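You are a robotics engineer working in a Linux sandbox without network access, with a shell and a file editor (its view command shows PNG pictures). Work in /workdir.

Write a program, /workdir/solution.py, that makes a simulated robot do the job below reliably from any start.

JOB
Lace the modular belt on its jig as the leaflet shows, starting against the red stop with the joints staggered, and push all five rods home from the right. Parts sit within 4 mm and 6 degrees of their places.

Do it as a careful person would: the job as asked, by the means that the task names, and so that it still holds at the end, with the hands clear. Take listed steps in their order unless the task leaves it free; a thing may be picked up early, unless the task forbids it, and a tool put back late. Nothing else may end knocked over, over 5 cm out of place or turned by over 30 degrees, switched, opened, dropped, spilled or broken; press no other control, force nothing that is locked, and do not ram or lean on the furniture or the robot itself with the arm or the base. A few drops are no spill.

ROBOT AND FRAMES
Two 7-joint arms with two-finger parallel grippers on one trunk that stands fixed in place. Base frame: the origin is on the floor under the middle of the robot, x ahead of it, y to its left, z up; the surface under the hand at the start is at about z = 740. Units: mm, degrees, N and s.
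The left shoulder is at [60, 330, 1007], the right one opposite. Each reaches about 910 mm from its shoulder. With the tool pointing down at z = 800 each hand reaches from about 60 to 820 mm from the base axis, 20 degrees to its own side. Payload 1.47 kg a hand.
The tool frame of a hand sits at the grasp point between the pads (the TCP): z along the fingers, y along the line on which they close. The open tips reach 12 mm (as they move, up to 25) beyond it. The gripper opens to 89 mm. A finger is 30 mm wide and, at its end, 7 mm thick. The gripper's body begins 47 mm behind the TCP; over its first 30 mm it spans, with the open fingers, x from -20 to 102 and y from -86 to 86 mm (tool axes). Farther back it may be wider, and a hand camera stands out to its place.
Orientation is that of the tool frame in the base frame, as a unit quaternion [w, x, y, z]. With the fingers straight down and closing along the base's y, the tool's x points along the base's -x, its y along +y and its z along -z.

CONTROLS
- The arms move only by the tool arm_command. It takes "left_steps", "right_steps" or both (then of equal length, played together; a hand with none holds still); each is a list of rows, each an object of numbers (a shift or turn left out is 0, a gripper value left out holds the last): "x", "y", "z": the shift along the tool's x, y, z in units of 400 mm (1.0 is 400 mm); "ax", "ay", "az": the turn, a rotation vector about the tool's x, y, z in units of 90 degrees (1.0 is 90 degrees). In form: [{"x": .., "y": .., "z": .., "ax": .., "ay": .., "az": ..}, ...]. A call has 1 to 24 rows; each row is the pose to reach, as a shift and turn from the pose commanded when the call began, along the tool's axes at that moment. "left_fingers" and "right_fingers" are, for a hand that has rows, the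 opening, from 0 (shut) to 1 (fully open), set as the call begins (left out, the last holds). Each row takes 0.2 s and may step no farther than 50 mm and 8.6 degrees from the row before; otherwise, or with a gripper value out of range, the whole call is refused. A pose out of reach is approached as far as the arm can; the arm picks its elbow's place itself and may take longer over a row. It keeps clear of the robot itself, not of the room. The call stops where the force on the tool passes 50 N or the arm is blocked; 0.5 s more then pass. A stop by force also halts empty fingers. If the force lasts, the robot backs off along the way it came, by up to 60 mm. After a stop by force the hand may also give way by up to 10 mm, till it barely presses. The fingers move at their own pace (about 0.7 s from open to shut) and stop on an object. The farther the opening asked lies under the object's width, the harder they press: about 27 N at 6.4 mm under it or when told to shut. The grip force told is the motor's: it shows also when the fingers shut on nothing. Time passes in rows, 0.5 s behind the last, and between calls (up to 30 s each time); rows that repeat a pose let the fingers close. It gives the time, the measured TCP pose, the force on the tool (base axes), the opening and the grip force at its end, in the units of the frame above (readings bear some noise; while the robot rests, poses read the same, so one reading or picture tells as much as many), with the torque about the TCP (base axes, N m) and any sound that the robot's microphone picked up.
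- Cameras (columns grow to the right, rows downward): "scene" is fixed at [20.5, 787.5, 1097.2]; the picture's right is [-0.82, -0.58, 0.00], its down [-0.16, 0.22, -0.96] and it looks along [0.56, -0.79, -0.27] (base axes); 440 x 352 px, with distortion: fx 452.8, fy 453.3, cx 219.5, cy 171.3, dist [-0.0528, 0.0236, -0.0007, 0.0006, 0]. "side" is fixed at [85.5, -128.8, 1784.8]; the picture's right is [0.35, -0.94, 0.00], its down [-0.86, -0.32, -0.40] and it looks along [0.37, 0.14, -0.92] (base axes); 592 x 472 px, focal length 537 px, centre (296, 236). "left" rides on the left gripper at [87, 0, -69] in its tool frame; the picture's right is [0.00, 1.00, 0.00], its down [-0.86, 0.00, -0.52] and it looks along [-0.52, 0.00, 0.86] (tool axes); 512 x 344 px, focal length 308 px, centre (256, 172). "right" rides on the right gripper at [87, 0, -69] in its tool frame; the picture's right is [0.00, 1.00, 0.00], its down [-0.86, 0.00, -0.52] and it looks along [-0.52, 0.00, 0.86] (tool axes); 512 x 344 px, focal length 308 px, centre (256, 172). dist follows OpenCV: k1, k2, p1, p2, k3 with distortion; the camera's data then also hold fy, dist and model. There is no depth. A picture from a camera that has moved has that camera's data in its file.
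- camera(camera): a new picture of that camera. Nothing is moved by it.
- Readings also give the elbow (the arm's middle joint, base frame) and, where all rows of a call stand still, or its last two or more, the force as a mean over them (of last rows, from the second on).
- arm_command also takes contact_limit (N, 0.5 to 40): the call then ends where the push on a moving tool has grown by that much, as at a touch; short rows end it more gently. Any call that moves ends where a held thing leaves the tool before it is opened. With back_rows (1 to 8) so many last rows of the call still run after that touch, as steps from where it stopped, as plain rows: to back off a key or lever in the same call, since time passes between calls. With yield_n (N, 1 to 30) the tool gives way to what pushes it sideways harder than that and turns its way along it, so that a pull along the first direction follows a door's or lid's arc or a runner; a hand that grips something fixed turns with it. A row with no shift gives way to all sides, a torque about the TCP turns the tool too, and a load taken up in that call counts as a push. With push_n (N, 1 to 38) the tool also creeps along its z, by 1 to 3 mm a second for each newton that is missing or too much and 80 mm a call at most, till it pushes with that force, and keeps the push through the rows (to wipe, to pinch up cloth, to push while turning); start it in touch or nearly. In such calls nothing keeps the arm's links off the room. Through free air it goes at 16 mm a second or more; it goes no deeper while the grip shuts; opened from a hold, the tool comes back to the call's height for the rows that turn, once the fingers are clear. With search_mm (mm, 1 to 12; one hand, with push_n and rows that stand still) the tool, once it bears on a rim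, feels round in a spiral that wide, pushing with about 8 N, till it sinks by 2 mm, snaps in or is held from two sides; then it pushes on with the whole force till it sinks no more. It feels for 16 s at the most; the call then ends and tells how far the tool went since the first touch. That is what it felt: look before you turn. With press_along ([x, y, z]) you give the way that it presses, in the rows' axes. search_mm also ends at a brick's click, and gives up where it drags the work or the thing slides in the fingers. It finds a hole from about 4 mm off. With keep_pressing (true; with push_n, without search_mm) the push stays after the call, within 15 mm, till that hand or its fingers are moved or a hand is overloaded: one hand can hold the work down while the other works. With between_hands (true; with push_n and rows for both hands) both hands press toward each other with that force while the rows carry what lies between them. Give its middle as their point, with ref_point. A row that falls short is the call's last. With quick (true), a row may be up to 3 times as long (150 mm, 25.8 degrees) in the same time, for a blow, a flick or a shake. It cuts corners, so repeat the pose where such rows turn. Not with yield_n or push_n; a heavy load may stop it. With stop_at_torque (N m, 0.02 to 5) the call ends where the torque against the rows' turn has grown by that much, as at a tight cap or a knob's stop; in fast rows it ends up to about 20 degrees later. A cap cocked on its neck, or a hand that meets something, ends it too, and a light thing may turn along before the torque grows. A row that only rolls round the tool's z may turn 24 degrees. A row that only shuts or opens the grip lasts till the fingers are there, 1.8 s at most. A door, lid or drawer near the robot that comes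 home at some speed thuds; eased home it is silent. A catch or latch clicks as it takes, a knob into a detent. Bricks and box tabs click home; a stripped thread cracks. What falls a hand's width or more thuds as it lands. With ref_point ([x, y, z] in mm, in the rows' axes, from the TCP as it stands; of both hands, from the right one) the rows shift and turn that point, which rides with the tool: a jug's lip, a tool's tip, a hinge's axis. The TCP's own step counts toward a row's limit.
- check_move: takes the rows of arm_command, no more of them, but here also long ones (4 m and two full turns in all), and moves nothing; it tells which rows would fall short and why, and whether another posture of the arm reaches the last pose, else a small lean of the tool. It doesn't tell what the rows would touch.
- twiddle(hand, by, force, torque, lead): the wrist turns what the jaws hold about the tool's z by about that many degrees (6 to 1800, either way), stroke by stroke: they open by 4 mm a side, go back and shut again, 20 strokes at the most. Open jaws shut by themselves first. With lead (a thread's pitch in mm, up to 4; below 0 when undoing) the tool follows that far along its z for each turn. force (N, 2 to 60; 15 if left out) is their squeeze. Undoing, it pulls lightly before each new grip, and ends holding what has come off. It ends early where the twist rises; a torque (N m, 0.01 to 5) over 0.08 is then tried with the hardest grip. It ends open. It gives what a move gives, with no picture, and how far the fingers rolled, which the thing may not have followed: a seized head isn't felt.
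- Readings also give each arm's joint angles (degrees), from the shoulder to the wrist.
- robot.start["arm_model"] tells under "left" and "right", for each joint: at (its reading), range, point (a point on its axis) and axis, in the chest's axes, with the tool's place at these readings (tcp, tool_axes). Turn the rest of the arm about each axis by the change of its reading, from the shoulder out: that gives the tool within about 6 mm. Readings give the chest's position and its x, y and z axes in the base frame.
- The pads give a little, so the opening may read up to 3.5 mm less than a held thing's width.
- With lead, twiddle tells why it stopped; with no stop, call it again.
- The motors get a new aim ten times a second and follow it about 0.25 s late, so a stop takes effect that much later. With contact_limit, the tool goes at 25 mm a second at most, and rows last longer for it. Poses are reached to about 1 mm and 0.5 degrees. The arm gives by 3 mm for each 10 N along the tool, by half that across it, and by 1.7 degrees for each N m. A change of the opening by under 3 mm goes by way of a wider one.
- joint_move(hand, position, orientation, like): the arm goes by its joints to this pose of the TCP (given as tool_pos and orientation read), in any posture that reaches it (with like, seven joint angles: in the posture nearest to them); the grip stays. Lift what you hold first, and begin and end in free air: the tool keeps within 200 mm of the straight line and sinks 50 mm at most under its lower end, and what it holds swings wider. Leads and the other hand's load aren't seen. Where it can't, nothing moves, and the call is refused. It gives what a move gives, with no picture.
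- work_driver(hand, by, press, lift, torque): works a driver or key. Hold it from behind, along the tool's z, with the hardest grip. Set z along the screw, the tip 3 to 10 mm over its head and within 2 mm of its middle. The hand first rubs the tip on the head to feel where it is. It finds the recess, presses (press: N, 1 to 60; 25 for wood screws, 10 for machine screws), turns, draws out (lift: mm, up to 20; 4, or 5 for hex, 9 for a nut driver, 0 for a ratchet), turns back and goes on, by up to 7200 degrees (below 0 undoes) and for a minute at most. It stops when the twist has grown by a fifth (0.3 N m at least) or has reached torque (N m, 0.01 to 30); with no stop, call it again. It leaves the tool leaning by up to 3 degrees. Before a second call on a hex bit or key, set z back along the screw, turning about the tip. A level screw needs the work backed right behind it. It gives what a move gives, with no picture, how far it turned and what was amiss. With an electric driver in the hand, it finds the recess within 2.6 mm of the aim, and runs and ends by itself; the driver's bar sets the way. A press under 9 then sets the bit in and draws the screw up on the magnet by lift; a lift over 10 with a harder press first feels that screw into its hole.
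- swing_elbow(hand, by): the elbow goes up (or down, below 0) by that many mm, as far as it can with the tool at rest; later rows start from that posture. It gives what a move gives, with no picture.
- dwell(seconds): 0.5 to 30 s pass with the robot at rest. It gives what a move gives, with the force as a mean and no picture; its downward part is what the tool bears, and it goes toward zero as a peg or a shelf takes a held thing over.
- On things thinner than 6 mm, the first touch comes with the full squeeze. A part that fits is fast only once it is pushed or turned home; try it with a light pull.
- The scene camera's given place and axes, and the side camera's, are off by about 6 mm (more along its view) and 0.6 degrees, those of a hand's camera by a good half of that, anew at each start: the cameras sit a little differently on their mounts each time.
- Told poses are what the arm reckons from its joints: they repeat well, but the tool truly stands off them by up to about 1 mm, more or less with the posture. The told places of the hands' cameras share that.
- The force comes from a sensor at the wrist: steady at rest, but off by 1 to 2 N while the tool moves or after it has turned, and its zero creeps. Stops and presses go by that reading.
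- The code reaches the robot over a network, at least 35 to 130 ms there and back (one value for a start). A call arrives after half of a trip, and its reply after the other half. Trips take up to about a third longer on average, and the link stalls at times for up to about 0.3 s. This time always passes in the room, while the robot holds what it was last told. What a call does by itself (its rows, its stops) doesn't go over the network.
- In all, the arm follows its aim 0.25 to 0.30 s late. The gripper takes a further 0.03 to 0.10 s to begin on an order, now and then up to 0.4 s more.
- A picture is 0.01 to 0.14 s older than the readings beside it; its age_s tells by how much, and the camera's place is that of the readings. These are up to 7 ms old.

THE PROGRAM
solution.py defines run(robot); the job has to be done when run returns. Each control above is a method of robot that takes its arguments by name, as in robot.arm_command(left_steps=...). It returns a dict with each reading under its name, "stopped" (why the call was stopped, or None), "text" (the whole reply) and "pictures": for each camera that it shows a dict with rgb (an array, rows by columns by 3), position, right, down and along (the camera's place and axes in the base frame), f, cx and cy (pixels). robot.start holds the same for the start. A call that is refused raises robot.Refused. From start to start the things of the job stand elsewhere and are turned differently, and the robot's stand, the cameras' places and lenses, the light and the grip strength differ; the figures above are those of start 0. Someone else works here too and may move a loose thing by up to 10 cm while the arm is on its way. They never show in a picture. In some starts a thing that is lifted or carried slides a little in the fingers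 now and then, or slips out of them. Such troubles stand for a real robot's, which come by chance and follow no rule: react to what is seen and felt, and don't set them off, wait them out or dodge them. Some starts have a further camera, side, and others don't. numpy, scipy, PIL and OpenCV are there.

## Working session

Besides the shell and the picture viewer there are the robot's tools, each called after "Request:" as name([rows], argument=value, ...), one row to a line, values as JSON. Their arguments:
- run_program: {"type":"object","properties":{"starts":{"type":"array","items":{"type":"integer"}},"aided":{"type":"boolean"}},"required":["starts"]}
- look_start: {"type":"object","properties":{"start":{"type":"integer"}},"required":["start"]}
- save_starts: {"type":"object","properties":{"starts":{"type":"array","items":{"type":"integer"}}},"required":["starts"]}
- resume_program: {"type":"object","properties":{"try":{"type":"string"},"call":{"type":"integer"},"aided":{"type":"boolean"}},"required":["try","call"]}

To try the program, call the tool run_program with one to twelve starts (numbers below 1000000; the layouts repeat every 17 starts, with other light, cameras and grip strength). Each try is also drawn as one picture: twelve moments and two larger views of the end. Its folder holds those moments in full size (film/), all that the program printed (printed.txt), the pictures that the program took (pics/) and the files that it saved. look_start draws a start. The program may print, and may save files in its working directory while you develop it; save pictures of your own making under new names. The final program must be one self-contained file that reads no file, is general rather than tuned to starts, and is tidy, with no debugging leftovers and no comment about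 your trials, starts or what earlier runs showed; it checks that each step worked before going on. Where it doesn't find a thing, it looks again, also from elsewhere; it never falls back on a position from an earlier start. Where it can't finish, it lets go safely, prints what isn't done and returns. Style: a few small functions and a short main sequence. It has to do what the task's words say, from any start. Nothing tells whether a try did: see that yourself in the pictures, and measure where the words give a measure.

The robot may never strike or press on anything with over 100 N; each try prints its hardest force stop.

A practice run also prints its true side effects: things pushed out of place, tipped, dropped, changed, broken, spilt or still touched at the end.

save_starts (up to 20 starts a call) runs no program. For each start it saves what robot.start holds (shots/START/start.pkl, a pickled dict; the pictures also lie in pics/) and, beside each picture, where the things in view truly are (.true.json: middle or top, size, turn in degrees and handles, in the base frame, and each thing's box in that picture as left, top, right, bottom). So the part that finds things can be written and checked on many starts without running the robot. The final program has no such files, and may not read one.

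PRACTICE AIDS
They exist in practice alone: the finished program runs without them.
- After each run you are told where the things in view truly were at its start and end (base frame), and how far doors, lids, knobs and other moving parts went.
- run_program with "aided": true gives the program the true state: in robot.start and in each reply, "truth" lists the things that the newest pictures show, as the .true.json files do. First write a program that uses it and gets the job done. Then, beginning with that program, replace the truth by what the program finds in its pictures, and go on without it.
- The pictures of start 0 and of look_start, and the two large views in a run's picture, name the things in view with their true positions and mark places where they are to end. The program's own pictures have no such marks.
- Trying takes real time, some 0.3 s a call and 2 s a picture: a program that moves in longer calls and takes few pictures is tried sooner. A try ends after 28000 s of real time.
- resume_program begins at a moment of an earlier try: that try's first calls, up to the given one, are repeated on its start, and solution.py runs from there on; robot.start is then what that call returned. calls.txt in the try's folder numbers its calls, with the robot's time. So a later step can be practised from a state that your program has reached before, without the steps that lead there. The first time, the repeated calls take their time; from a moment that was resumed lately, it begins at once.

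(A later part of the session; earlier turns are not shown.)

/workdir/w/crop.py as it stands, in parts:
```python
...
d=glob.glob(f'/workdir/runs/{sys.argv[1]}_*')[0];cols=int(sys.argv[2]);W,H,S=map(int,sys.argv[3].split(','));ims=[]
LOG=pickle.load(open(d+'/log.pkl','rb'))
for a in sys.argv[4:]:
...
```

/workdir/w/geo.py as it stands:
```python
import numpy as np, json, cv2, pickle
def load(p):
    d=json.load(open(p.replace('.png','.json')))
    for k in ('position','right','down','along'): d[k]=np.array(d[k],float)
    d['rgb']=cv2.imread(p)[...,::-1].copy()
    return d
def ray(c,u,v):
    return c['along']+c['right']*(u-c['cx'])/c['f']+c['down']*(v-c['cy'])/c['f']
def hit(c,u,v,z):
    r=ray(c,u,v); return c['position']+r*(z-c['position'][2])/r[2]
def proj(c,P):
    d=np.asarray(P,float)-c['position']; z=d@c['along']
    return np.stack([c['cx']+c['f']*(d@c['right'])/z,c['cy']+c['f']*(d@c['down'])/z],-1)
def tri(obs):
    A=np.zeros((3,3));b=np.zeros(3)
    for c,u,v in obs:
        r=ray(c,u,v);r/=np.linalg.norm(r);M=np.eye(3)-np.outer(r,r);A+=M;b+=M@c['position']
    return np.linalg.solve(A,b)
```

View /workdir/w/m.png

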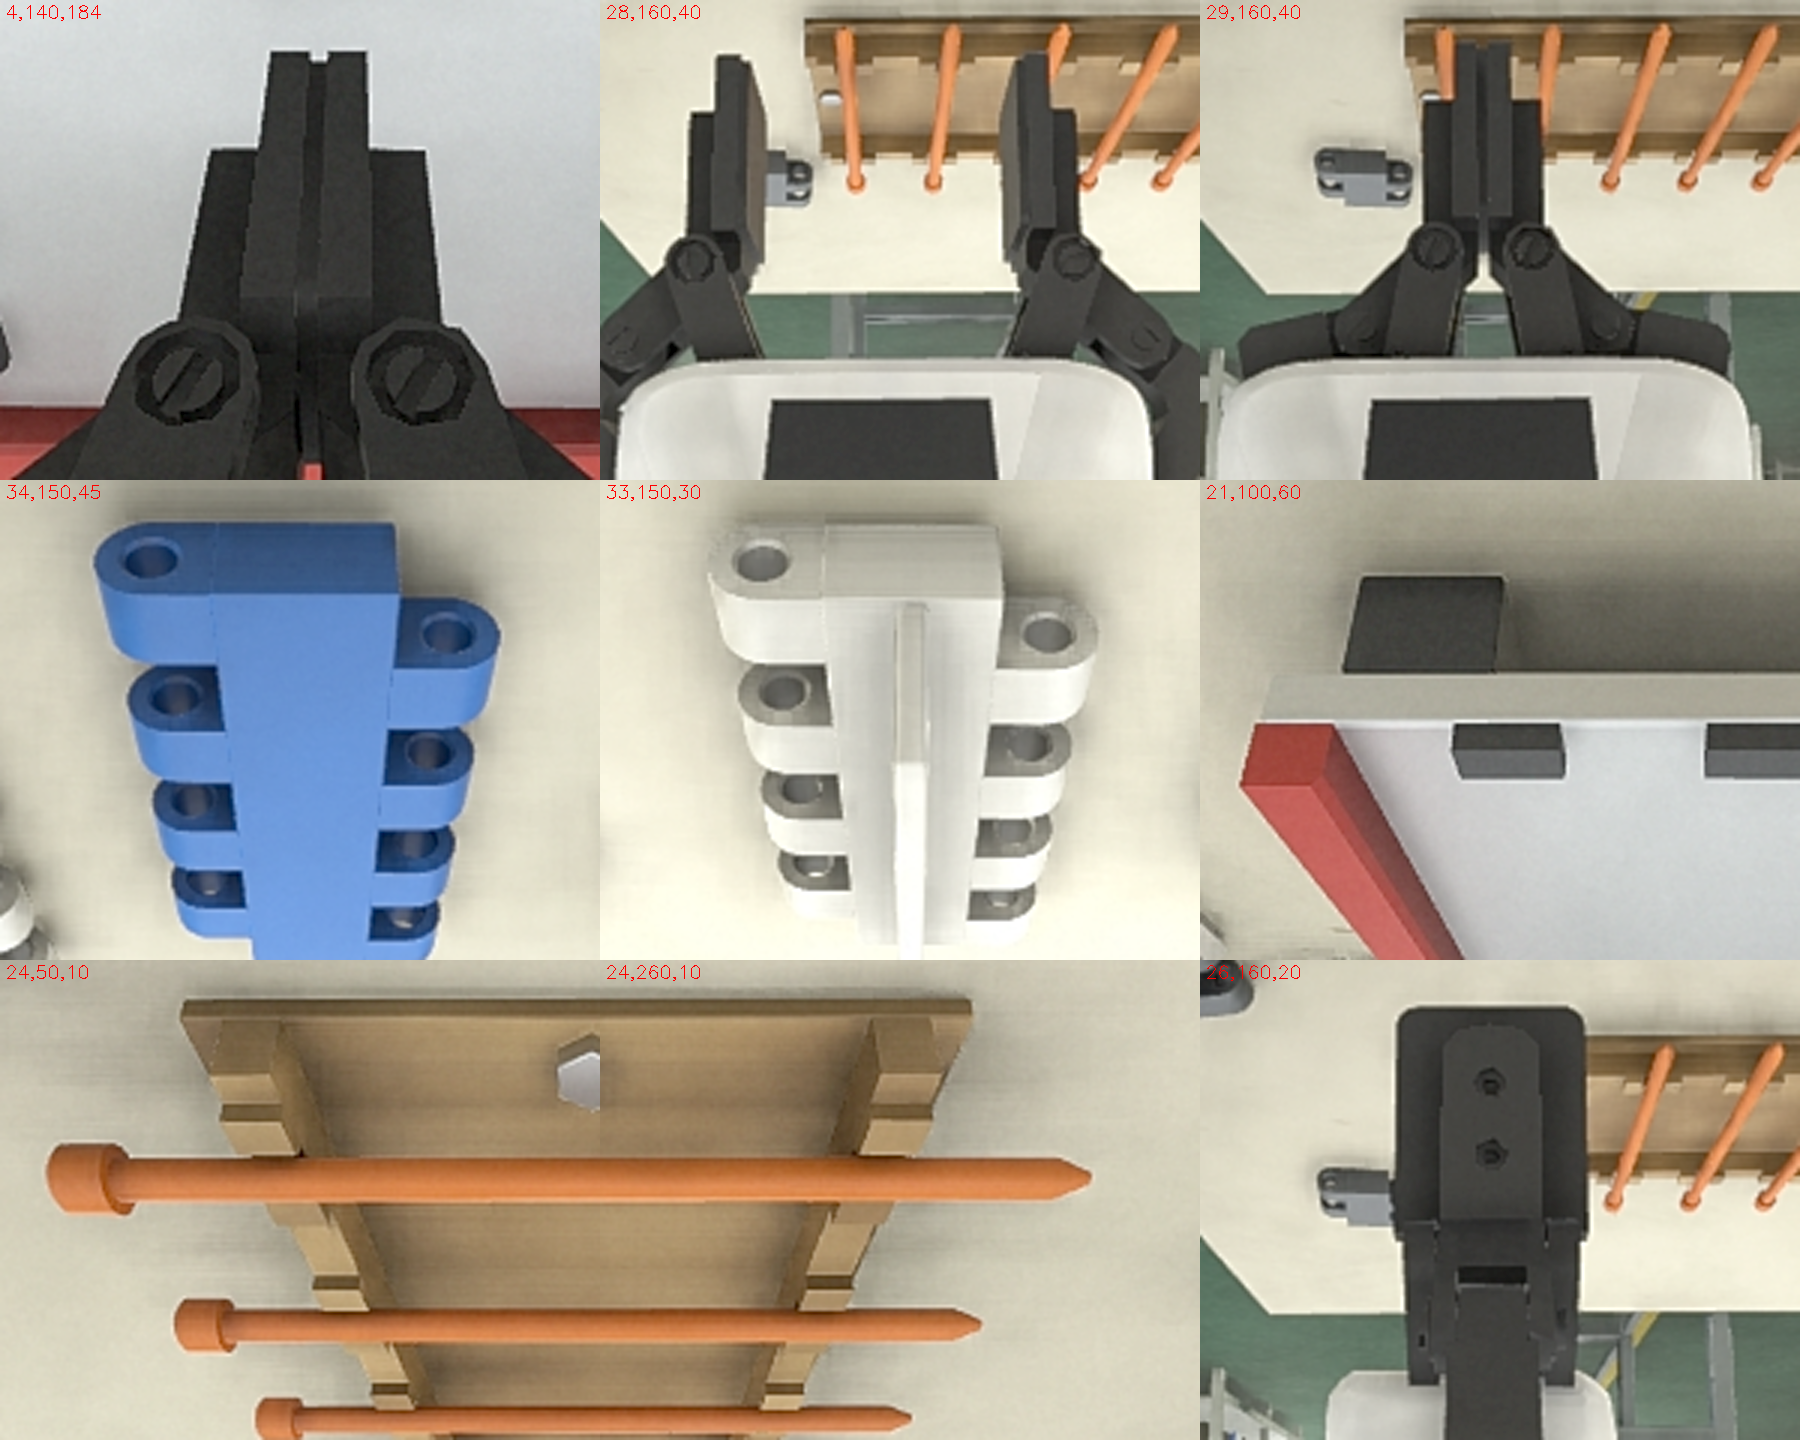

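```bash
cd /workdir/w; cat > vis0.py <<'E'
import numpy as np, cv2, pickle, glob
from scipy.spatial.transform import Rotation as Rot
from scipy.optimize import least_squares
def unit(v): return v/np.maximum(np.linalg.norm(v,axis=-1,keepdims=True),1e-9)
def pose(p=(0,0,0),r=(0,0,0)):
    T=np.eye(4);T[:3,:3]=Rot.from_rotvec(r,degrees=True).as_matrix();T[:3,3]=p;return T
def apply(T,P): return np.asarray(P,float)@T[:3,:3].T+T[:3,3]
inv=np.linalg.inv
def box(x,y,z):
    ring=[(x[0],y[0]),(x[1],y[0]),(x[1],y[1]),(x[0],y[1])]
    return np.array([[(*p,h) for p in ring] for h in z],float)
def prism(ring,y): return np.array([[(a,h,b) for a,b in ring] for h in y],float)
def cone(y,r,n=20):
    a=np.arange(n)*2*np.pi/n
    return np.array([np.stack([q*np.cos(a),h+0*a,q*np.sin(a)],1) for h,q in zip(y,r)])
def faces(s):
    A,B=s;n=len(A)
    N=np.vstack([np.cross(np.roll(A,-1,0)-A,B-A),np.cross(A[1]-A[0],A[n//2]-A[0]),np.cross(B[1]-B[0],B[n//2]-B[0])])
    P=np.vstack([A,A[:1],B[:1]]);N=unit(N)
    N*=np.sign(((P-s.mean((0,1)))*N).sum(1))[:,None]
    return N,(N*P).sum(1)
class Shape:
    def __init__(s,solids,step=1.5):
        s.solids=solids;s.faces=[faces(x) for x in solids];s.V=np.vstack([x.reshape(-1,3) for x in solids])
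        E=[];o=0;N1=[];N2=[]
        for x,(N,_) in zip(solids,s.faces):
            n=x.shape[1]
            for i in range(n):
                j=(i+1)%n
                for a,b,f,g in ((i,j,i,n),(n+i,n+j,i,n+1),(i,n+i,i,(i-1)%n)):
                    k=max(1,int(np.linalg.norm(s.V[o+a]-s.V[o+b])/step))
                    for t in (np.arange(k)+.5)/k: E.append((o+a,o+b,t));N1.append(N[f]);N2.append(N[g])
            o+=2*n
        E=np.array(E);s.a=E[:,0].astype(int);s.b=E[:,1].astype(int);s.t=E[:,2:];s.n1=np.array(N1);s.n2=np.array(N2)
        s.P=s.V[s.a]*(1-s.t)+s.V[s.b]*s.t;s.D=unit(s.V[s.b]-s.V[s.a])
    def cast(s,eye,rays):
        depth=np.full(len(rays),np.inf);normal=np.zeros((len(rays),3))
        for N,d in s.faces:
            den=rays@N.T;t=(d-N@eye)/np.where(abs(den)<1e-9,1e-9,den)
            ent=np.where(den<0,t,-np.inf);k=ent.argmax(1);t0=ent.max(1);t1=np.where(den>=0,t,np.inf).min(1)
            h=(t0<t1)&(t0>0)&(t0<depth);depth[h]=t0[h];normal[h]=N[k[h]]
        return depth,normal
class View:
    def __init__(s,pic,fix=np.eye(4)):
        s.told=np.eye(4);s.told[:3,:3]=Rot.from_matrix(np.stack([pic['right'],pic['down'],pic['along']],1)).as_matrix();s.told[:3,3]=pic['position']
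        s.T=s.told@fix;s.f=pic['f'];s.c=np.array([pic['cx'],pic['cy']])-.5;s.rgb=pic['rgb'];s.k=0
        s.img=cv2.GaussianBlur(pic['rgb'].astype(np.float32),(0,0),0.7)
    def project(s,P):
        q=(P-s.T[:3,3])@s.T[:3,:3];u=q[...,:2]/np.maximum(q[...,2:],1)
        return s.c+s.f*u*(1+s.k*(u*u).sum(-1,keepdims=True))
    def rays(s,uv): return unit(np.concatenate([(uv-s.c)/s.f,np.ones(uv.shape[:-1]+(1,))],-1)@s.T[:3,:3].T)
    def sample(s,uv): return cv2.remap(s.img,uv.astype(np.float32),None,cv2.INTER_CUBIC,borderMode=cv2.BORDER_REPLICATE)
def cast(view,uv,scene):
    r=view.rays(uv);D=np.full(len(r),1e4);N=np.zeros((len(r),3));I=np.full(len(r),-1)
    for i,(sh,T) in enumerate(scene):
        d,n=sh.cast(apply(inv(T),view.T[:3,3]),r@T[:3,:3]);h=d<D;D[h]=d[h];N[h]=n[h]@T[:3,:3].T;I[h]=i
    return D,N,I
def edges(view,sh,T,others=()):
    eye=apply(inv(T),view.T[:3,3]);v=unit(eye-sh.P);c1=(v*sh.n1).sum(1);c2=(v*sh.n2).sum(1)
    idx=np.flatnonzero((c1*c2<0)|((c1>.08)&(c2>.08)&((sh.n1*sh.n2).sum(1)<.5)))
    P=apply(T,sh.P[idx]);uv=view.project(P);t=view.project(P+.1*sh.D[idx]@T[:3,:3].T)-uv;n=unit(t[:,::-1]*[1,-1])
    ok=(uv>5).all(1)&(uv<np.array(view.rgb.shape[1::-1])-6).all(1)&((P-view.T[:3,3])@view.T[:3,2]>20)
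    idx,P,uv,n=idx[ok],P[ok],uv[ok],n[ok]
    scene=[(sh,T),*others];dist=np.linalg.norm(P-view.T[:3,3],axis=1)
    d0,_,_=cast(view,uv,scene);d1,n1,i1=cast(view,uv+n,scene);d2,n2,i2=cast(view,uv-n,scene)
    ok=(d0>dist-.5)&(np.minimum(d1,d2)>dist-8)&~((i1==i2)&((n1*n2).sum(1)>.9)&(abs(d1-d2)<4))
    return idx[ok],uv[ok],n[ok]
def match(view,uv,n,reach):
    s=np.arange(-reach-1,reach+1.01,.5);pr=view.sample(uv[:,None]+n[:,None]*s[:,None])
    g=np.linalg.norm(pr[:,2:]-pr[:,:-2],axis=2);s=s[1:-1]
    pk=(g[:,1:-1]>=g[:,2:])&(g[:,1:-1]>g[:,:-2]);sc=pk*g[:,1:-1]*np.exp(-.5*(s[1:-1]/(.6*reach))**2)
    k=sc.argmax(1)+1;i=np.arange(len(k));a,b,c=g[i,k-1],g[i,k],g[i,k+1]
    off=s[k]+.25*(c-a)/np.maximum(2*b-a-c,1e-6);w=np.clip((b-3)/8,0,1)*(sc.max(1)>0)
    return np.where(w>0,off,0),w
def draw(view,items,S=2,im=None):
    if im is None: im=cv2.resize(view.rgb[...,::-1],None,fx=S,fy=S,interpolation=cv2.INTER_CUBIC)
    for i,(sh,T) in enumerate(items):
        _,uv,_=edges(view,sh,T,items[:i]+items[i+1:])
        for p in ((uv+.5)*S).astype(int): im[p[1],p[0]]=(0,255,0) if i%2 else (255,0,255); cv2.circle(im,tuple(map(int,p)),1 if S>2 else 0,(255,0,255),-1)
    return im
def log(n): return pickle.load(open(glob.glob(f'/workdir/runs/{n}_*')[0]+'/log.pkl','rb'))
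def sheet(ims,cols,name='m.png'):
    ims=list(ims)
    while len(ims)%cols: ims.append(ims[0]*0)
    cv2.imwrite('/workdir/w/'+name,np.vstack([np.hstack(ims[i:i+cols]) for i in range(0,len(ims),cols)]))
E
python3 -c "
from vis0 import *
import geo
np.set_printoptions(precision=3,suppress=True)
L=log('003')
for h in ('left','right'):
    M=[]
    for e in L:
        if e['hand']==h:
            T=np.eye(4);T[:3,:3]=e['R'];T[:3,3]=e['p'];m=inv(T)@View(e['pic']).told;M.append(m)
    print(np.mean(M,0),np.std(M,0)[:3,3], np.degrees(np.arcsin(np.mean(M,0)[0,2])))
def o(n,X,Y): 
    return (L[n]['pic'],(X-307*(n%6))/.6,(Y-206*(n//6))/.6)
print('near right corner',geo.tri([o(7,355,335),o(16,1433,558),o(19,600,638),o(18,268,721),o(25,352,864)]))
print('stop far right top',geo.tri([o(7,560,341),o(19,313,635),o(21,989,712),o(8,824,341)]))
print('near fence foot',geo.tri([o(16,1330,559),o(17,1607,549),o(25,585,862)]))
print('fence near outer top',geo.tri([o(16,1318,563),o(18,180,783),o(19,562,765)]))
"

```

```text
[[ -0.     -0.856  -0.517  87.037]
 [  1.     -0.001   0.      0.065]
 [ -0.001  -0.517   0.856 -68.751]
 [  0.      0.      0.      1.   ]] [0.486 0.807 0.443] -31.15264354977828
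[[ -0.001  -0.856  -0.517  86.705]
 [  1.     -0.001  -0.001  -0.074]
 [  0.001  -0.517   0.856 -68.36 ]
 [  0.      0.      0.      1.   ]] [0.845 0.705 0.37 ] -31.133915819409797
near right corner [ 365.903 -101.448  764.068]
stop far right top [ 649.732 -105.854  773.953]
near fence foot [367.685  55.639 764.363]
fence near outer top [353.986  72.802 759.055]
```

```bash
cd /workdir/w; cat > ba.py <<'E'
from vis0 import *
import json,sys
np.set_printoptions(precision=2,suppress=True,linewidth=150)
L=log('003')
def jig(g):
    w=g['W']/2
    S=[box((-g['PL'],g['ST']),(-w-g['TT'],w+g['FT']),(-g['PT'],0)),box((0,g['ST']),(-w-g['TT'],w),(0,g['SH'])),box((-g['PL'],g['ST']),(w,w+g['FT']),(0,g['FH']))]
    S+=[box((-g['T0']-k*g['TP']-g['TL']/2,-g['T0']-k*g['TP']+g['TL']/2),(-w-g['TT'],-w),(0,g['TH'])) for k in range(6)]
    return S
def module(g,n,fl):
    h=g['MH'];l=n*g['KP']/2-g['ME'];S=[box((-g['BW'],g['BW']),(-l,l),(0,h))]
    a=np.radians(np.linspace(-90,90,11));ring=[(g['BW'],0)]+[(g['HP']+h/2*np.cos(t),h/2+h/2*np.sin(t)) for t in a]+[(g['BW'],h)]
    for k in range(n):
        y=(k-n/2+.25)*g['KP'];p=prism(ring,(y-g['KW']/2,y+g['KW']/2));S+=[p,p*[-1,-1,1]]
    if fl:S.append(box((-g['FLT']/2,g['FLT']/2),(-l+g['FLE'],l-g['FLE']),(h,g['FLH'])))
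    return S
def rod(g): return [cone((-g['RH'],0),(g['RHR'],)*2),cone((0,g['RL']-g['RC']),(g['RR'],)*2),cone((g['RL']-g['RC'],g['RL']),(g['RR'],g['RT']))]
g=dict(W=147,PL=272,ST=12,TT=8,FT=14,PT=8,SH=12,FH=12,T0=26,TP=38,TL=16,TH=6,MH=14,KP=24,ME=.5,BW=11,HP=19,KW=11,FLT=3,FLE=.5,FLH=39,RH=8,RHR=5,RL=143,RC=6,RR=3,RT=1)
objs={'jig':(jig,(639,-21,764,0)),'b1':(lambda g:module(g,4,0),(465,286,740,6)),'b2':(lambda g:module(g,4,0),(477,156,740,-14)),'b3':(lambda g:module(g,4,0),(580,159,740,-28)),'g1':(lambda g:module(g,2,0),(497,-157,740,-2)),'g2':(lambda g:module(g,2,0),(416,-411,740,-7)),'f1':(lambda g:module(g,4,1),(545,312,740,6)),'f2':(lambda g:module(g,2,1),(365,200,740,8))}
for k in range(3): objs[f'r{k}']=(rod,(466+40*k,-388.5,757,0))
for k,(_,p) in objs.items():
    for a,v in zip('xyza',p): g[k+a]=v
for h in ('left','right'):
    for i in range(6): g[f'{h}{i}']=0
    g[h+'f']=0;g[h+'k']=0
g['right0']=3
use=[i for i,e in enumerate(L) if e['tag'] in('jig','rack','mod') or i==1]
for i in use:
    for k in range(6): g[f'v{i}_{k}']=0
try: g.update(json.load(open('g.json')))
except: pass
V={i:View(L[i]['pic']) for i in use}
def T_(g,k): return pose([g[k+a] for a in 'xyz'],(0,0,g[k+'a']))
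def setv(g,i):
    h=L[i]['hand'];v=V[i];x=[g[f'{h}{k}'] for k in range(6)];y=[g[f'v{i}_{k}'] for k in range(6)]
    v.T=v.told@pose(x[:3],x[3:])@pose(y[:3],y[3:]);v.f=307.6+g[h+'f'];v.k=g[h+'k']/100
def hand_mask(uv): return (uv[:,1]<212)|(abs(uv[:,0]-252)<105)
if __name__=='__main__':
  dims=list(g)[:27]
  for reach in map(float,sys.argv[1:]):
    sh={k:Shape(f(g),3) for k,(f,_) in objs.items()};obs=[]
    for i in use:
        setv(g,i)
        for k in objs:
            try: idx,uv,n=edges(V[i],sh[k],T_(g,k),[(sh[q],T_(g,q)) for q in ('jig',) if q!=k])
            except ValueError: continue
            m=hand_mask(uv)&(np.linalg.norm(apply(T_(g,k),sh[k].P[idx])-V[i].T[:3,3],axis=1)<(380 if k=='jig' else 290));idx,uv,n=idx[m],uv[m],n[m]
            if len(idx)<30: continue
            off,w=match(V[i],uv,n,reach);obs.append((i,k,idx,uv+n*off[:,None],n,w))
    names=[k for k in g if (reach<7 or k not in dims) and (reach<5 or not(k[0]=='v' or k[-2:] in('tf','tk')))]
    sig=np.array([(.5 if int(k[-1])<3 else .07) if k[0]=='v' else 1e3 for k in names])
    def res(g,only=None):
        Vx={k:apply(T_(g,k),np.vstack([x.reshape(-1,3) for x in f(g)])) for k,(f,_) in objs.items()}
        for i in use:setv(g,i)
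        return np.concatenate([((V[i].project(Vx[k][sh[k].a[idx]]*(1-sh[k].t[idx])+Vx[k][sh[k].b[idx]]*sh[k].t[idx])-uv)*n).sum(1)*w for i,k,idx,uv,n,w in obs])
    r=res(g);J=np.stack([((res({**g,k:g[k]+.01})-r)/.01).astype(np.float32) for k in names],1);d=np.zeros(len(names));x0=np.array([g[k] if k[0]=='v' else 0 for k in names])
    for _ in range(5):
        w=(1/(1+((r+J@d)/(reach/6))**2)*.5).astype(np.float32)
        d=-np.linalg.solve((J.T*w).astype(float)@J+np.diag(1/sig**2+.01),(J.T*w)@r+x0/sig**2)
    for k,x in zip(names,d): g[k]+=x
    print(reach,len(r),np.median(abs(res(g))))
  json.dump(g,open('g.json','w'))
  print({k:round(float(v),2) for k,v in g.items() if k[0]!='v'})
  print(np.std([[g[f'v{i}_{k}'] for k in range(6)] for i in use],0))
  sh={k:Shape(f(g),1.5) for k,(f,_) in objs.items()}
  sheet([draw(V[i],[(sh[k],T_(g,k)) for k in ks]) for i,ks in ((19,['jig']),(21,['jig']),(32,['b1','f1']),(13,['r0','r1']))],2)
E
rm -f g.json; time python3 ba.py 12 12 10 8 6 6 6 4 4 3 2 2
```

```text
12.0 16256 1.0144825379299571
12.0 16190 0.7287234007468758
10.0 16169 0.6845665826571941
8.0 16172 0.6359546590024757
6.0 16171 0.4367446244197265
6.0 16028 0.42826812422225263
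6.0 16018 0.4291957139676532
4.0 15994 0.21091602909509705
4.0 15699 0.19918294528464545
3.0 15818 0.19086729616256437
2.0 15840 0.17271473254661404
2.0 15834 0.17217728791970444
{'W': 146.69, 'PL': 272.11, 'ST': 10.31, 'TT': 8.59, 'FT': 12.02, 'PT': 8.61, 'SH': 12.59, 'FH': 12.77, 'T0': 27.35, 'TP': 37.97, 'TL': 15.99, 'TH': 6.34, 'MH': 13.74, 'KP': 24.02, 'ME': 0.38, 'BW': 11.38, 'HP': 19.1, 'KW': 11.19, 'FLT': 3.72, 'FLE': 1.01, 'FLH': 38.4, 'RH': 7.1, 'RHR': 5.0, 'RL': 143.06, 'RC': 4.98, 'RR': 3.01, 'RT': 0.89, 'jigx': 637.63, 'jigy': -20.43, 'jigz': 768.05, 'jiga': 0.06, 'b1x': 464.25, 'b1y': 285.83, 'b1z': 739.13, 'b1a': 6.17, 'b2x': 476.36, 'b2y': 155.7, 'b2z': 739.15, 'b2a': -13.47, 'b3x': 579.81, 'b3y': 159.25, 'b3z': 739.21, 'b3a': -27.38, 'g1x': 497.5, 'g1y': -158.35, 'g1z': 739.33, 'g1a': -1.39, 'g2x': 416.45, 'g2y': -411.9, 'g2z': 739.41, 'g2a': -6.51, 'f1x': 543.89, 'f1y': 312.27, 'f1z': 739.1, 'f1a': 5.81, 'f2x': 364.14, 'f2y': 198.97, 'f2z': 739.46, 'f2a': 7.89, 'r0x': 466.35, 'r0y': -389.18, 'r0z': 756.21, 'r0a': 0.05, 'r1x': 506.39, 'r1y': -389.14, 'r1z': 756.18, 'r1a': 0.06, 'r2x': 546.4, 'r2y': -389.09, 'r2z': 756.19, 'r2a': 0.06, 'left0': -0.8, 'left1': 1.61, 'left2': 4.04, 'left3': 0.03, 'left4': 0.13, 'left5': -0.06, 'leftf': -1.07, 'leftk': -0.25, 'right0': 4.14, 'right1': 2.41, 'right2': -0.65, 'right3': -0.14, 'right4': -0.17, 'right5': -0.1, 'rightf': -0.18, 'rightk': -0.17}
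[0.29 0.26 0.26 0.03 0.02 0.02]
real	0m27.980s
user	0m30.956s
sys	0m0.915s
```

View /workdir/w/m.png

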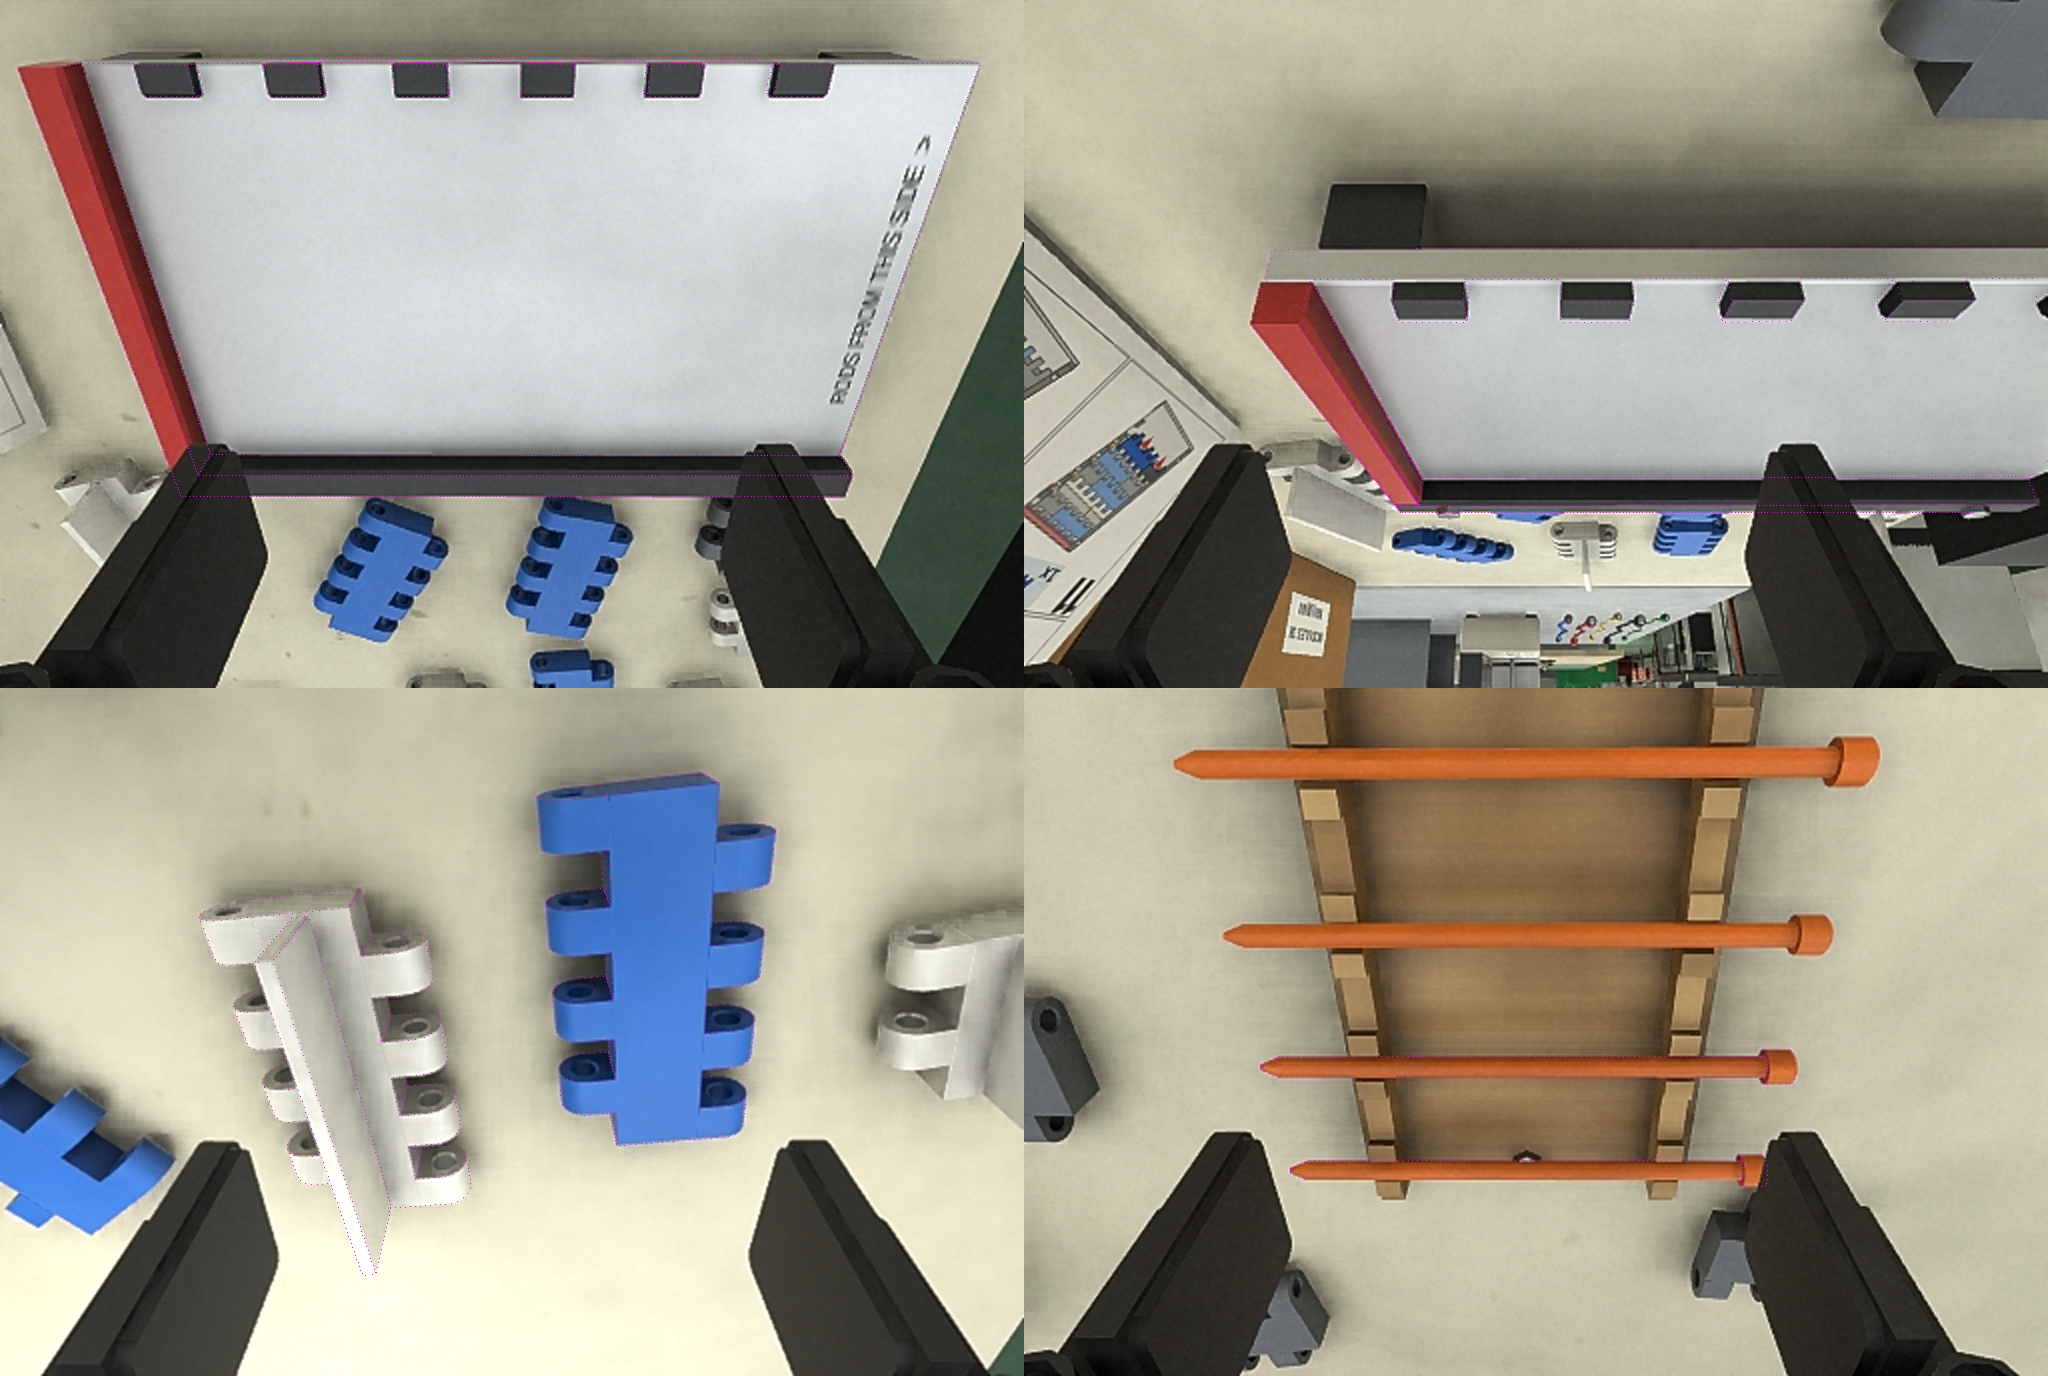

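```bash
cd /workdir/w; python3 - <<'E'
s=open('ba.py').read()
s=s.replace("S=[box((-g['PL'],g['ST']),(-w-g['TT'],w+g['FT']),(-g['PT'],0)),box((0,g['ST']),(-w-g['TT'],w),(0,g['SH'])),box((-g['PL'],g['ST']),(w,w+g['FT']),(0,g['FH']))]",
"S=[box((-g['PL'],g['ST']+g['E1']),(-w-g['TT']-g['E2'],w+g['FT']),(-g['PT'],0)),box((0,g['ST']),(-w-g['TT']-g['E3'],w),(0,g['SH'])),box((-g['PL']+g['E4'],g['ST']),(w,w+g['FT']),(0,g['FH']))]")
s=s.replace("g=dict(W=147,","g=dict(E1=0,E2=1,E3=0,E4=0,W=147,").replace("list(g)[:27]","list(g)[:31]")
open('ba.py','w').write(s)
E
python3 ba.py 4 4 3 3 2 2 2 | tail -3; cat > fing.py <<'E'
from vis0 import *
import ba
g=ba.g;L=ba.L
def tipz(o): return np.sqrt(55**2-(35.465-(88.8-o)/2)**2)-42.039
def fingers(h,o):
    z=h['Z']+tipz(o);y=o/2+h['Y'];S=[]
    def ring(w,z,r):
        a=np.radians(np.linspace(0,90,5));q=[(w-r+r*np.cos(t),z-r+r*np.sin(t)) for t in a]
        return [(w,z-30)]+q+[(-a,b) for a,b in q[::-1]]+[(-w,z-30)]
    for p in (prism(ring(h['W'],z,h['R']),(y+h['P'],y+h['T'])),prism(ring(h['W']-h['I'],z-h['I'],h['R']-h['I']),(y,y+h['P'])),prism(ring(8,z-h['BZ'],h['BR']),(y+h['T'],y+h['BT']))):
        S+=[p,p*[1,-1,1]]
    return S
h=dict(Z=12,Y=0,W=16,R=4,P=1.3,T=7,I=1,BZ=3,BT=13,BR=6)
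M=np.eye(4);a=np.radians(31.14);M[:3,:3]=[[0,-np.cos(a),-np.sin(a)],[1,0,0],[0,-np.sin(a),np.cos(a)]];M[:3,3]=[87,0,-68.6]
use=[1,2,3,4,10,15,31,32,37];V={}
for i in use:
    v=V[i]=View(L[i]['pic']);x=[g[f"{L[i]['hand']}{k}"] for k in range(6)];v.T=M@pose(x[:3],x[3:])
sheet([draw(V[i],[(Shape(fingers(h,L[i]['open']),1),np.eye(4))],4)[760:,200:1850] for i in (32,2,4)],1)
E
python3 fing.py
```

```text
2.0 15767 0.15345418821774656
{'E1': 0.19, 'E2': -0.65, 'E3': 0.14, 'E4': 0.2, 'W': 146.6, 'PL': 272.05, 'ST': 10.31, 'TT': 9.0, 'FT': 12.02, 'PT': 8.74, 'SH': 12.54, 'FH': 12.68, 'T0': 27.19, 'TP': 38.03, 'TL': 15.94, 'TH': 5.92, 'MH': 13.74, 'KP': 24.03, 'ME': 0.38, 'BW': 11.38, 'HP': 19.1, 'KW': 11.19, 'FLT': 3.72, 'FLE': 1.01, 'FLH': 38.4, 'RH': 7.11, 'RHR': 4.99, 'RL': 143.03, 'RC': 4.87, 'RR': 3.0, 'RT': 0.9, 'jigx': 637.65, 'jigy': -20.35, 'jigz': 768.08, 'jiga': 0.09, 'b1x': 464.3, 'b1y': 285.81, 'b1z': 739.09, 'b1a': 6.16, 'b2x': 476.4, 'b2y': 155.66, 'b2z': 739.1, 'b2a': -13.44, 'b3x': 579.81, 'b3y': 159.22, 'b3z': 739.2, 'b3a': -27.38, 'g1x': 497.5, 'g1y': -158.29, 'g1z': 739.26, 'g1a': -1.39, 'g2x': 416.47, 'g2y': -411.88, 'g2z': 739.35, 'g2a': -6.51, 'f1x': 543.95, 'f1y': 312.23, 'f1z': 739.06, 'f1a': 5.8, 'f2x': 364.17, 'f2y': 198.94, 'f2z': 739.45, 'f2a': 7.88, 'r0x': 466.36, 'r0y': -389.16, 'r0z': 756.13, 'r0a': 0.05, 'r1x': 506.39, 'r1y': -389.11, 'r1z': 756.11, 'r1a': 0.07, 'r2x': 546.41, 'r2y': -389.06, 'r2z': 756.12, 'r2a': 0.07, 'left0': -0.79, 'left1': 1.53, 'left2': 3.96, 'left3': 0.02, 'left4': 0.12, 'left5': -0.05, 'leftf': -0.97, 'leftk': -0.17, 'right0': 4.1, 'right1': 2.3, 'right2': -0.58, 'right3': -0.16, 'right4': -0.16, 'right5': -0.1, 'rightf': -0.22, 'rightk': -0.09}
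[0.29 0.26 0.26 0.03 0.02 0.02]
```

View /workdir/w/m.png

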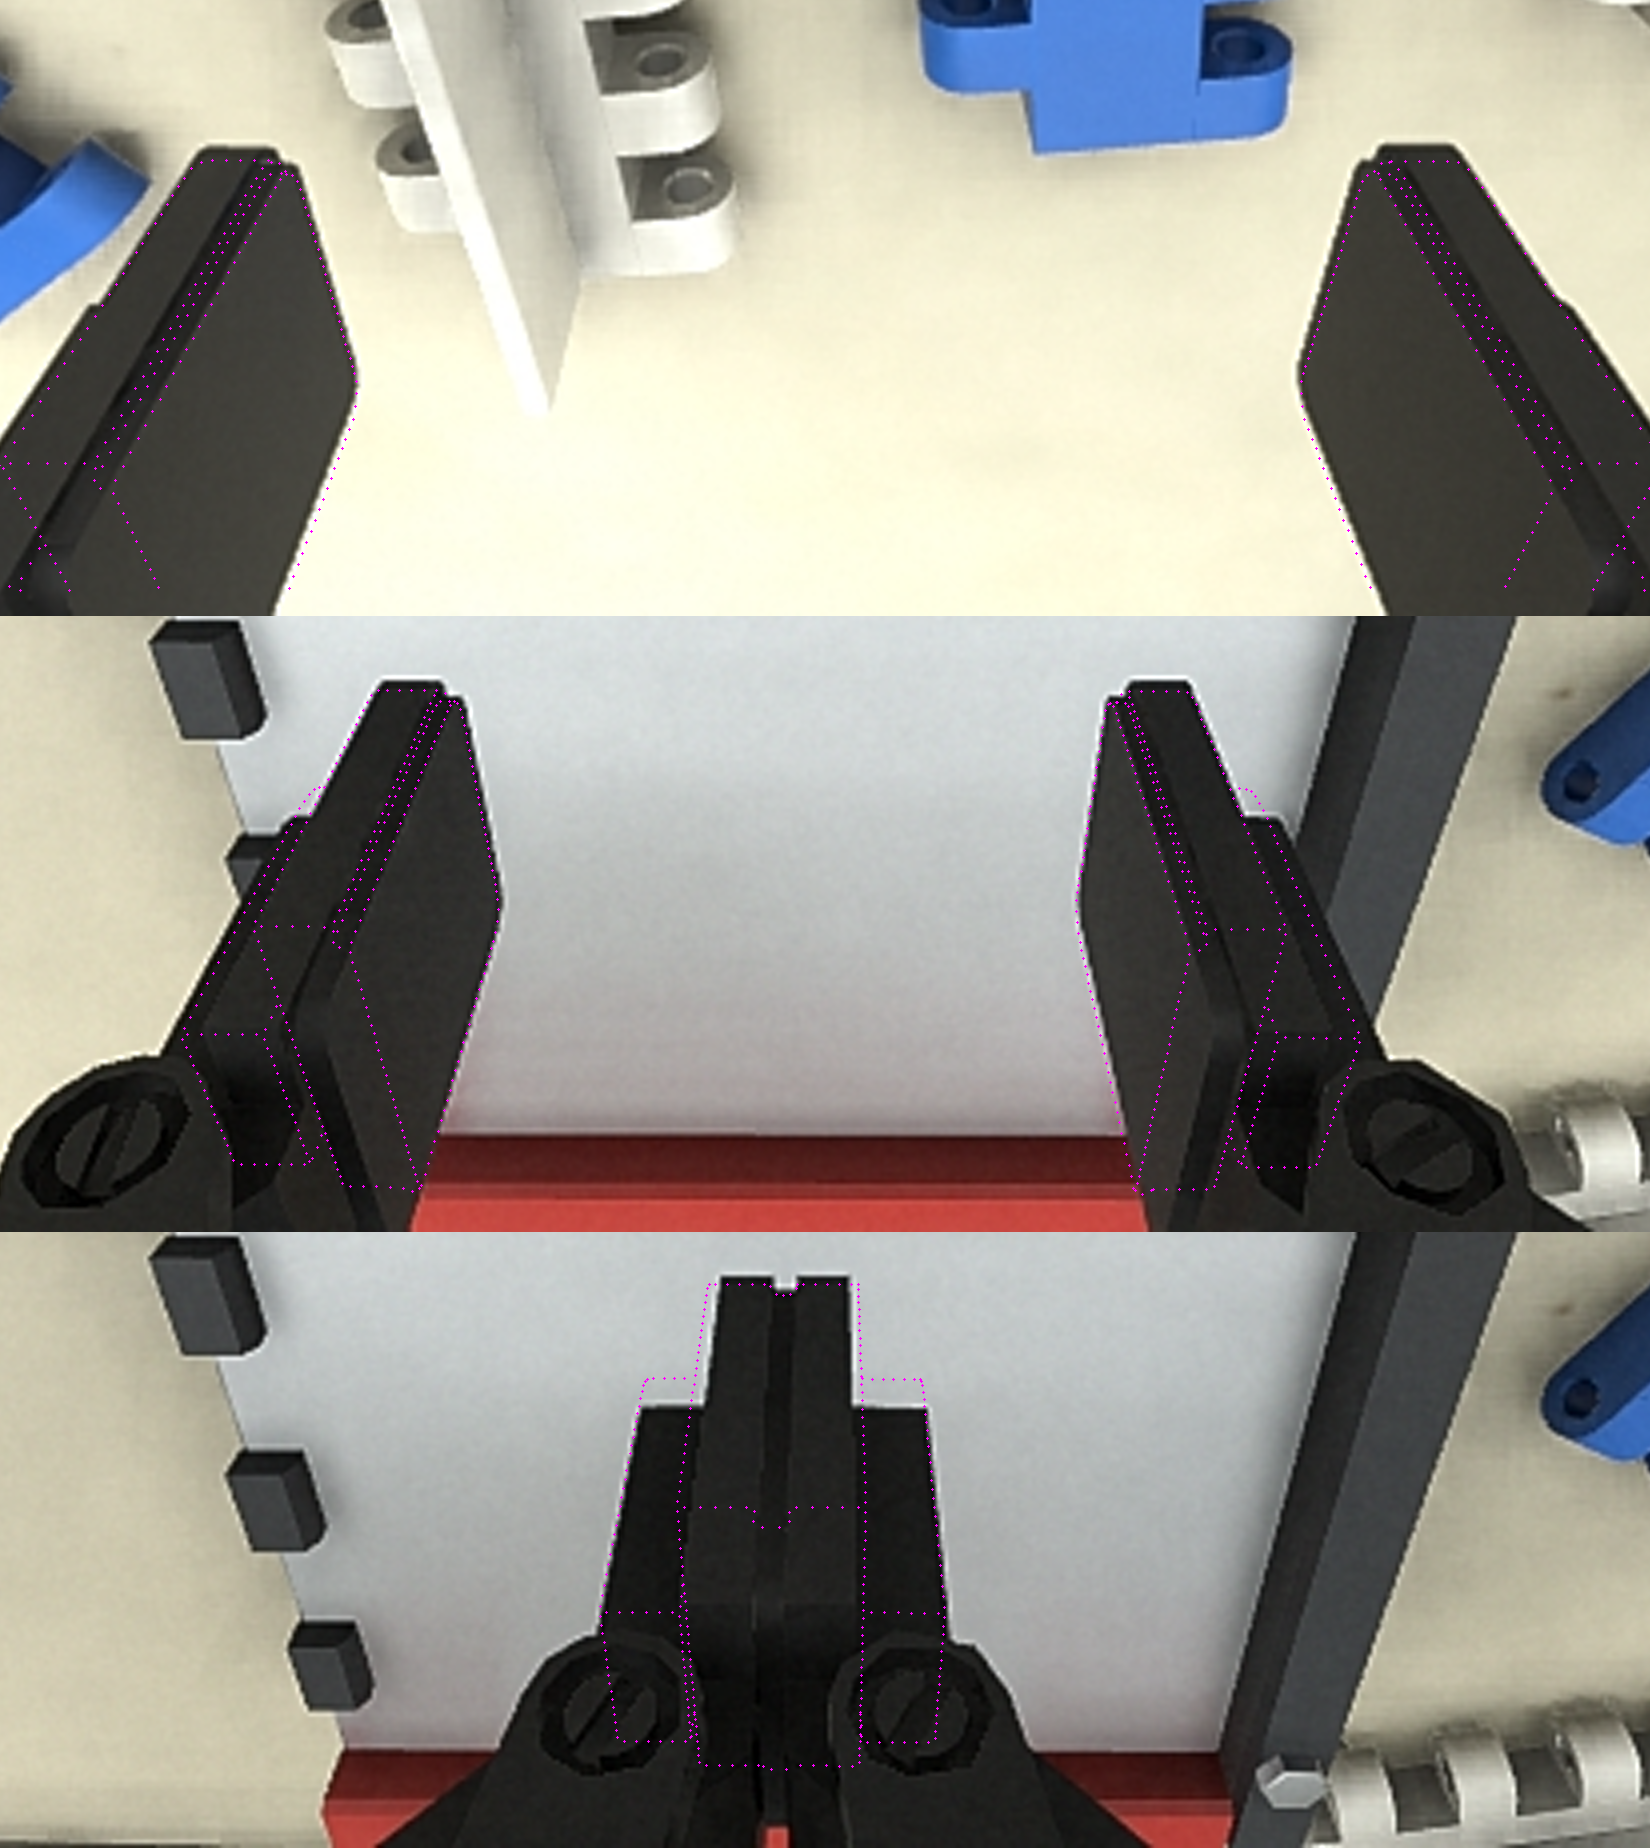

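```bash
cd /workdir/w; sed -i '$d' fing.py; sed -i 's/z-30/z-38/g' fing.py; cat >> fing.py <<'E'
h.update(BZ=4,BR=7,dx=0,dzl=-.85,dzr=-.85,dxl=0,dyl=0,dyr=0,o2=0,o3=0,o4=0)
def setv(h,i):
    x=[g[f"{L[i]['hand']}{k}"] for k in range(6)];l=L[i]['hand']=='left'
    V[i].T=pose((h['dx']+l*h['dxl'],h['dyl'] if l else h['dyr'],h['dzl'] if l else h['dzr']))@M@pose(x[:3],x[3:])
O=lambda h,i:L[i]['open']+h.get(f'o{i}',0)
for reach in (6,5,4,3,3,2,2):
    obs=[]
    for i in use:
        setv(h,i);sh=Shape(fingers(h,O(h,i)),1);idx,uv,n=edges(V[i],sh,np.eye(4))
        sil=(cast(V[i],uv+n,[(sh,np.eye(4))])[2]<0)|(cast(V[i],uv-n,[(sh,np.eye(4))])[2]<0);sil&=uv[:,1]<295;idx,uv,n=idx[sil],uv[sil],n[sil]
        off,w=match(V[i],uv,n,reach);obs.append((i,sh,idx,uv+n*off[:,None],n,w))
    def res(h):
        out=[]
        for i,sh,idx,uv,n,w in obs:
            setv(h,i);X=np.vstack([x.reshape(-1,3) for x in fingers(h,O(h,i))]);out.append(((V[i].project(X[sh.a[idx]]*(1-sh.t[idx])+X[sh.b[idx]]*sh.t[idx])-uv)*n).sum(1)*w)
        return np.concatenate(out)
    names=[k for k in h if k not in('dx','dzr')]
    x0=np.array([h[k] for k in names],float)
    r=least_squares(lambda x:np.r_[res({**h,**dict(zip(names,x))}),.3*(x-x0)],x0,loss='cauchy',f_scale=reach/6);h.update(zip(names,r.x))
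print(np.median(abs(res(h))),{k:round(float(v),2) for k,v in h.items()})
E
python3 fing.py
```

```text
0.14718965961771663 {'Z': 12.6, 'Y': 0.29, 'W': 16.15, 'R': 4.29, 'P': 2.0, 'T': 6.81, 'I': 1.32, 'BZ': 9.17, 'BT': 13.86, 'BR': 4.39, 'dx': 0.0, 'dzl': -1.3, 'dzr': -0.85, 'dxl': -0.03, 'dyl': 0.14, 'dyr': -0.22, 'o2': -0.29, 'o3': -0.29, 'o4': -2.19}
```

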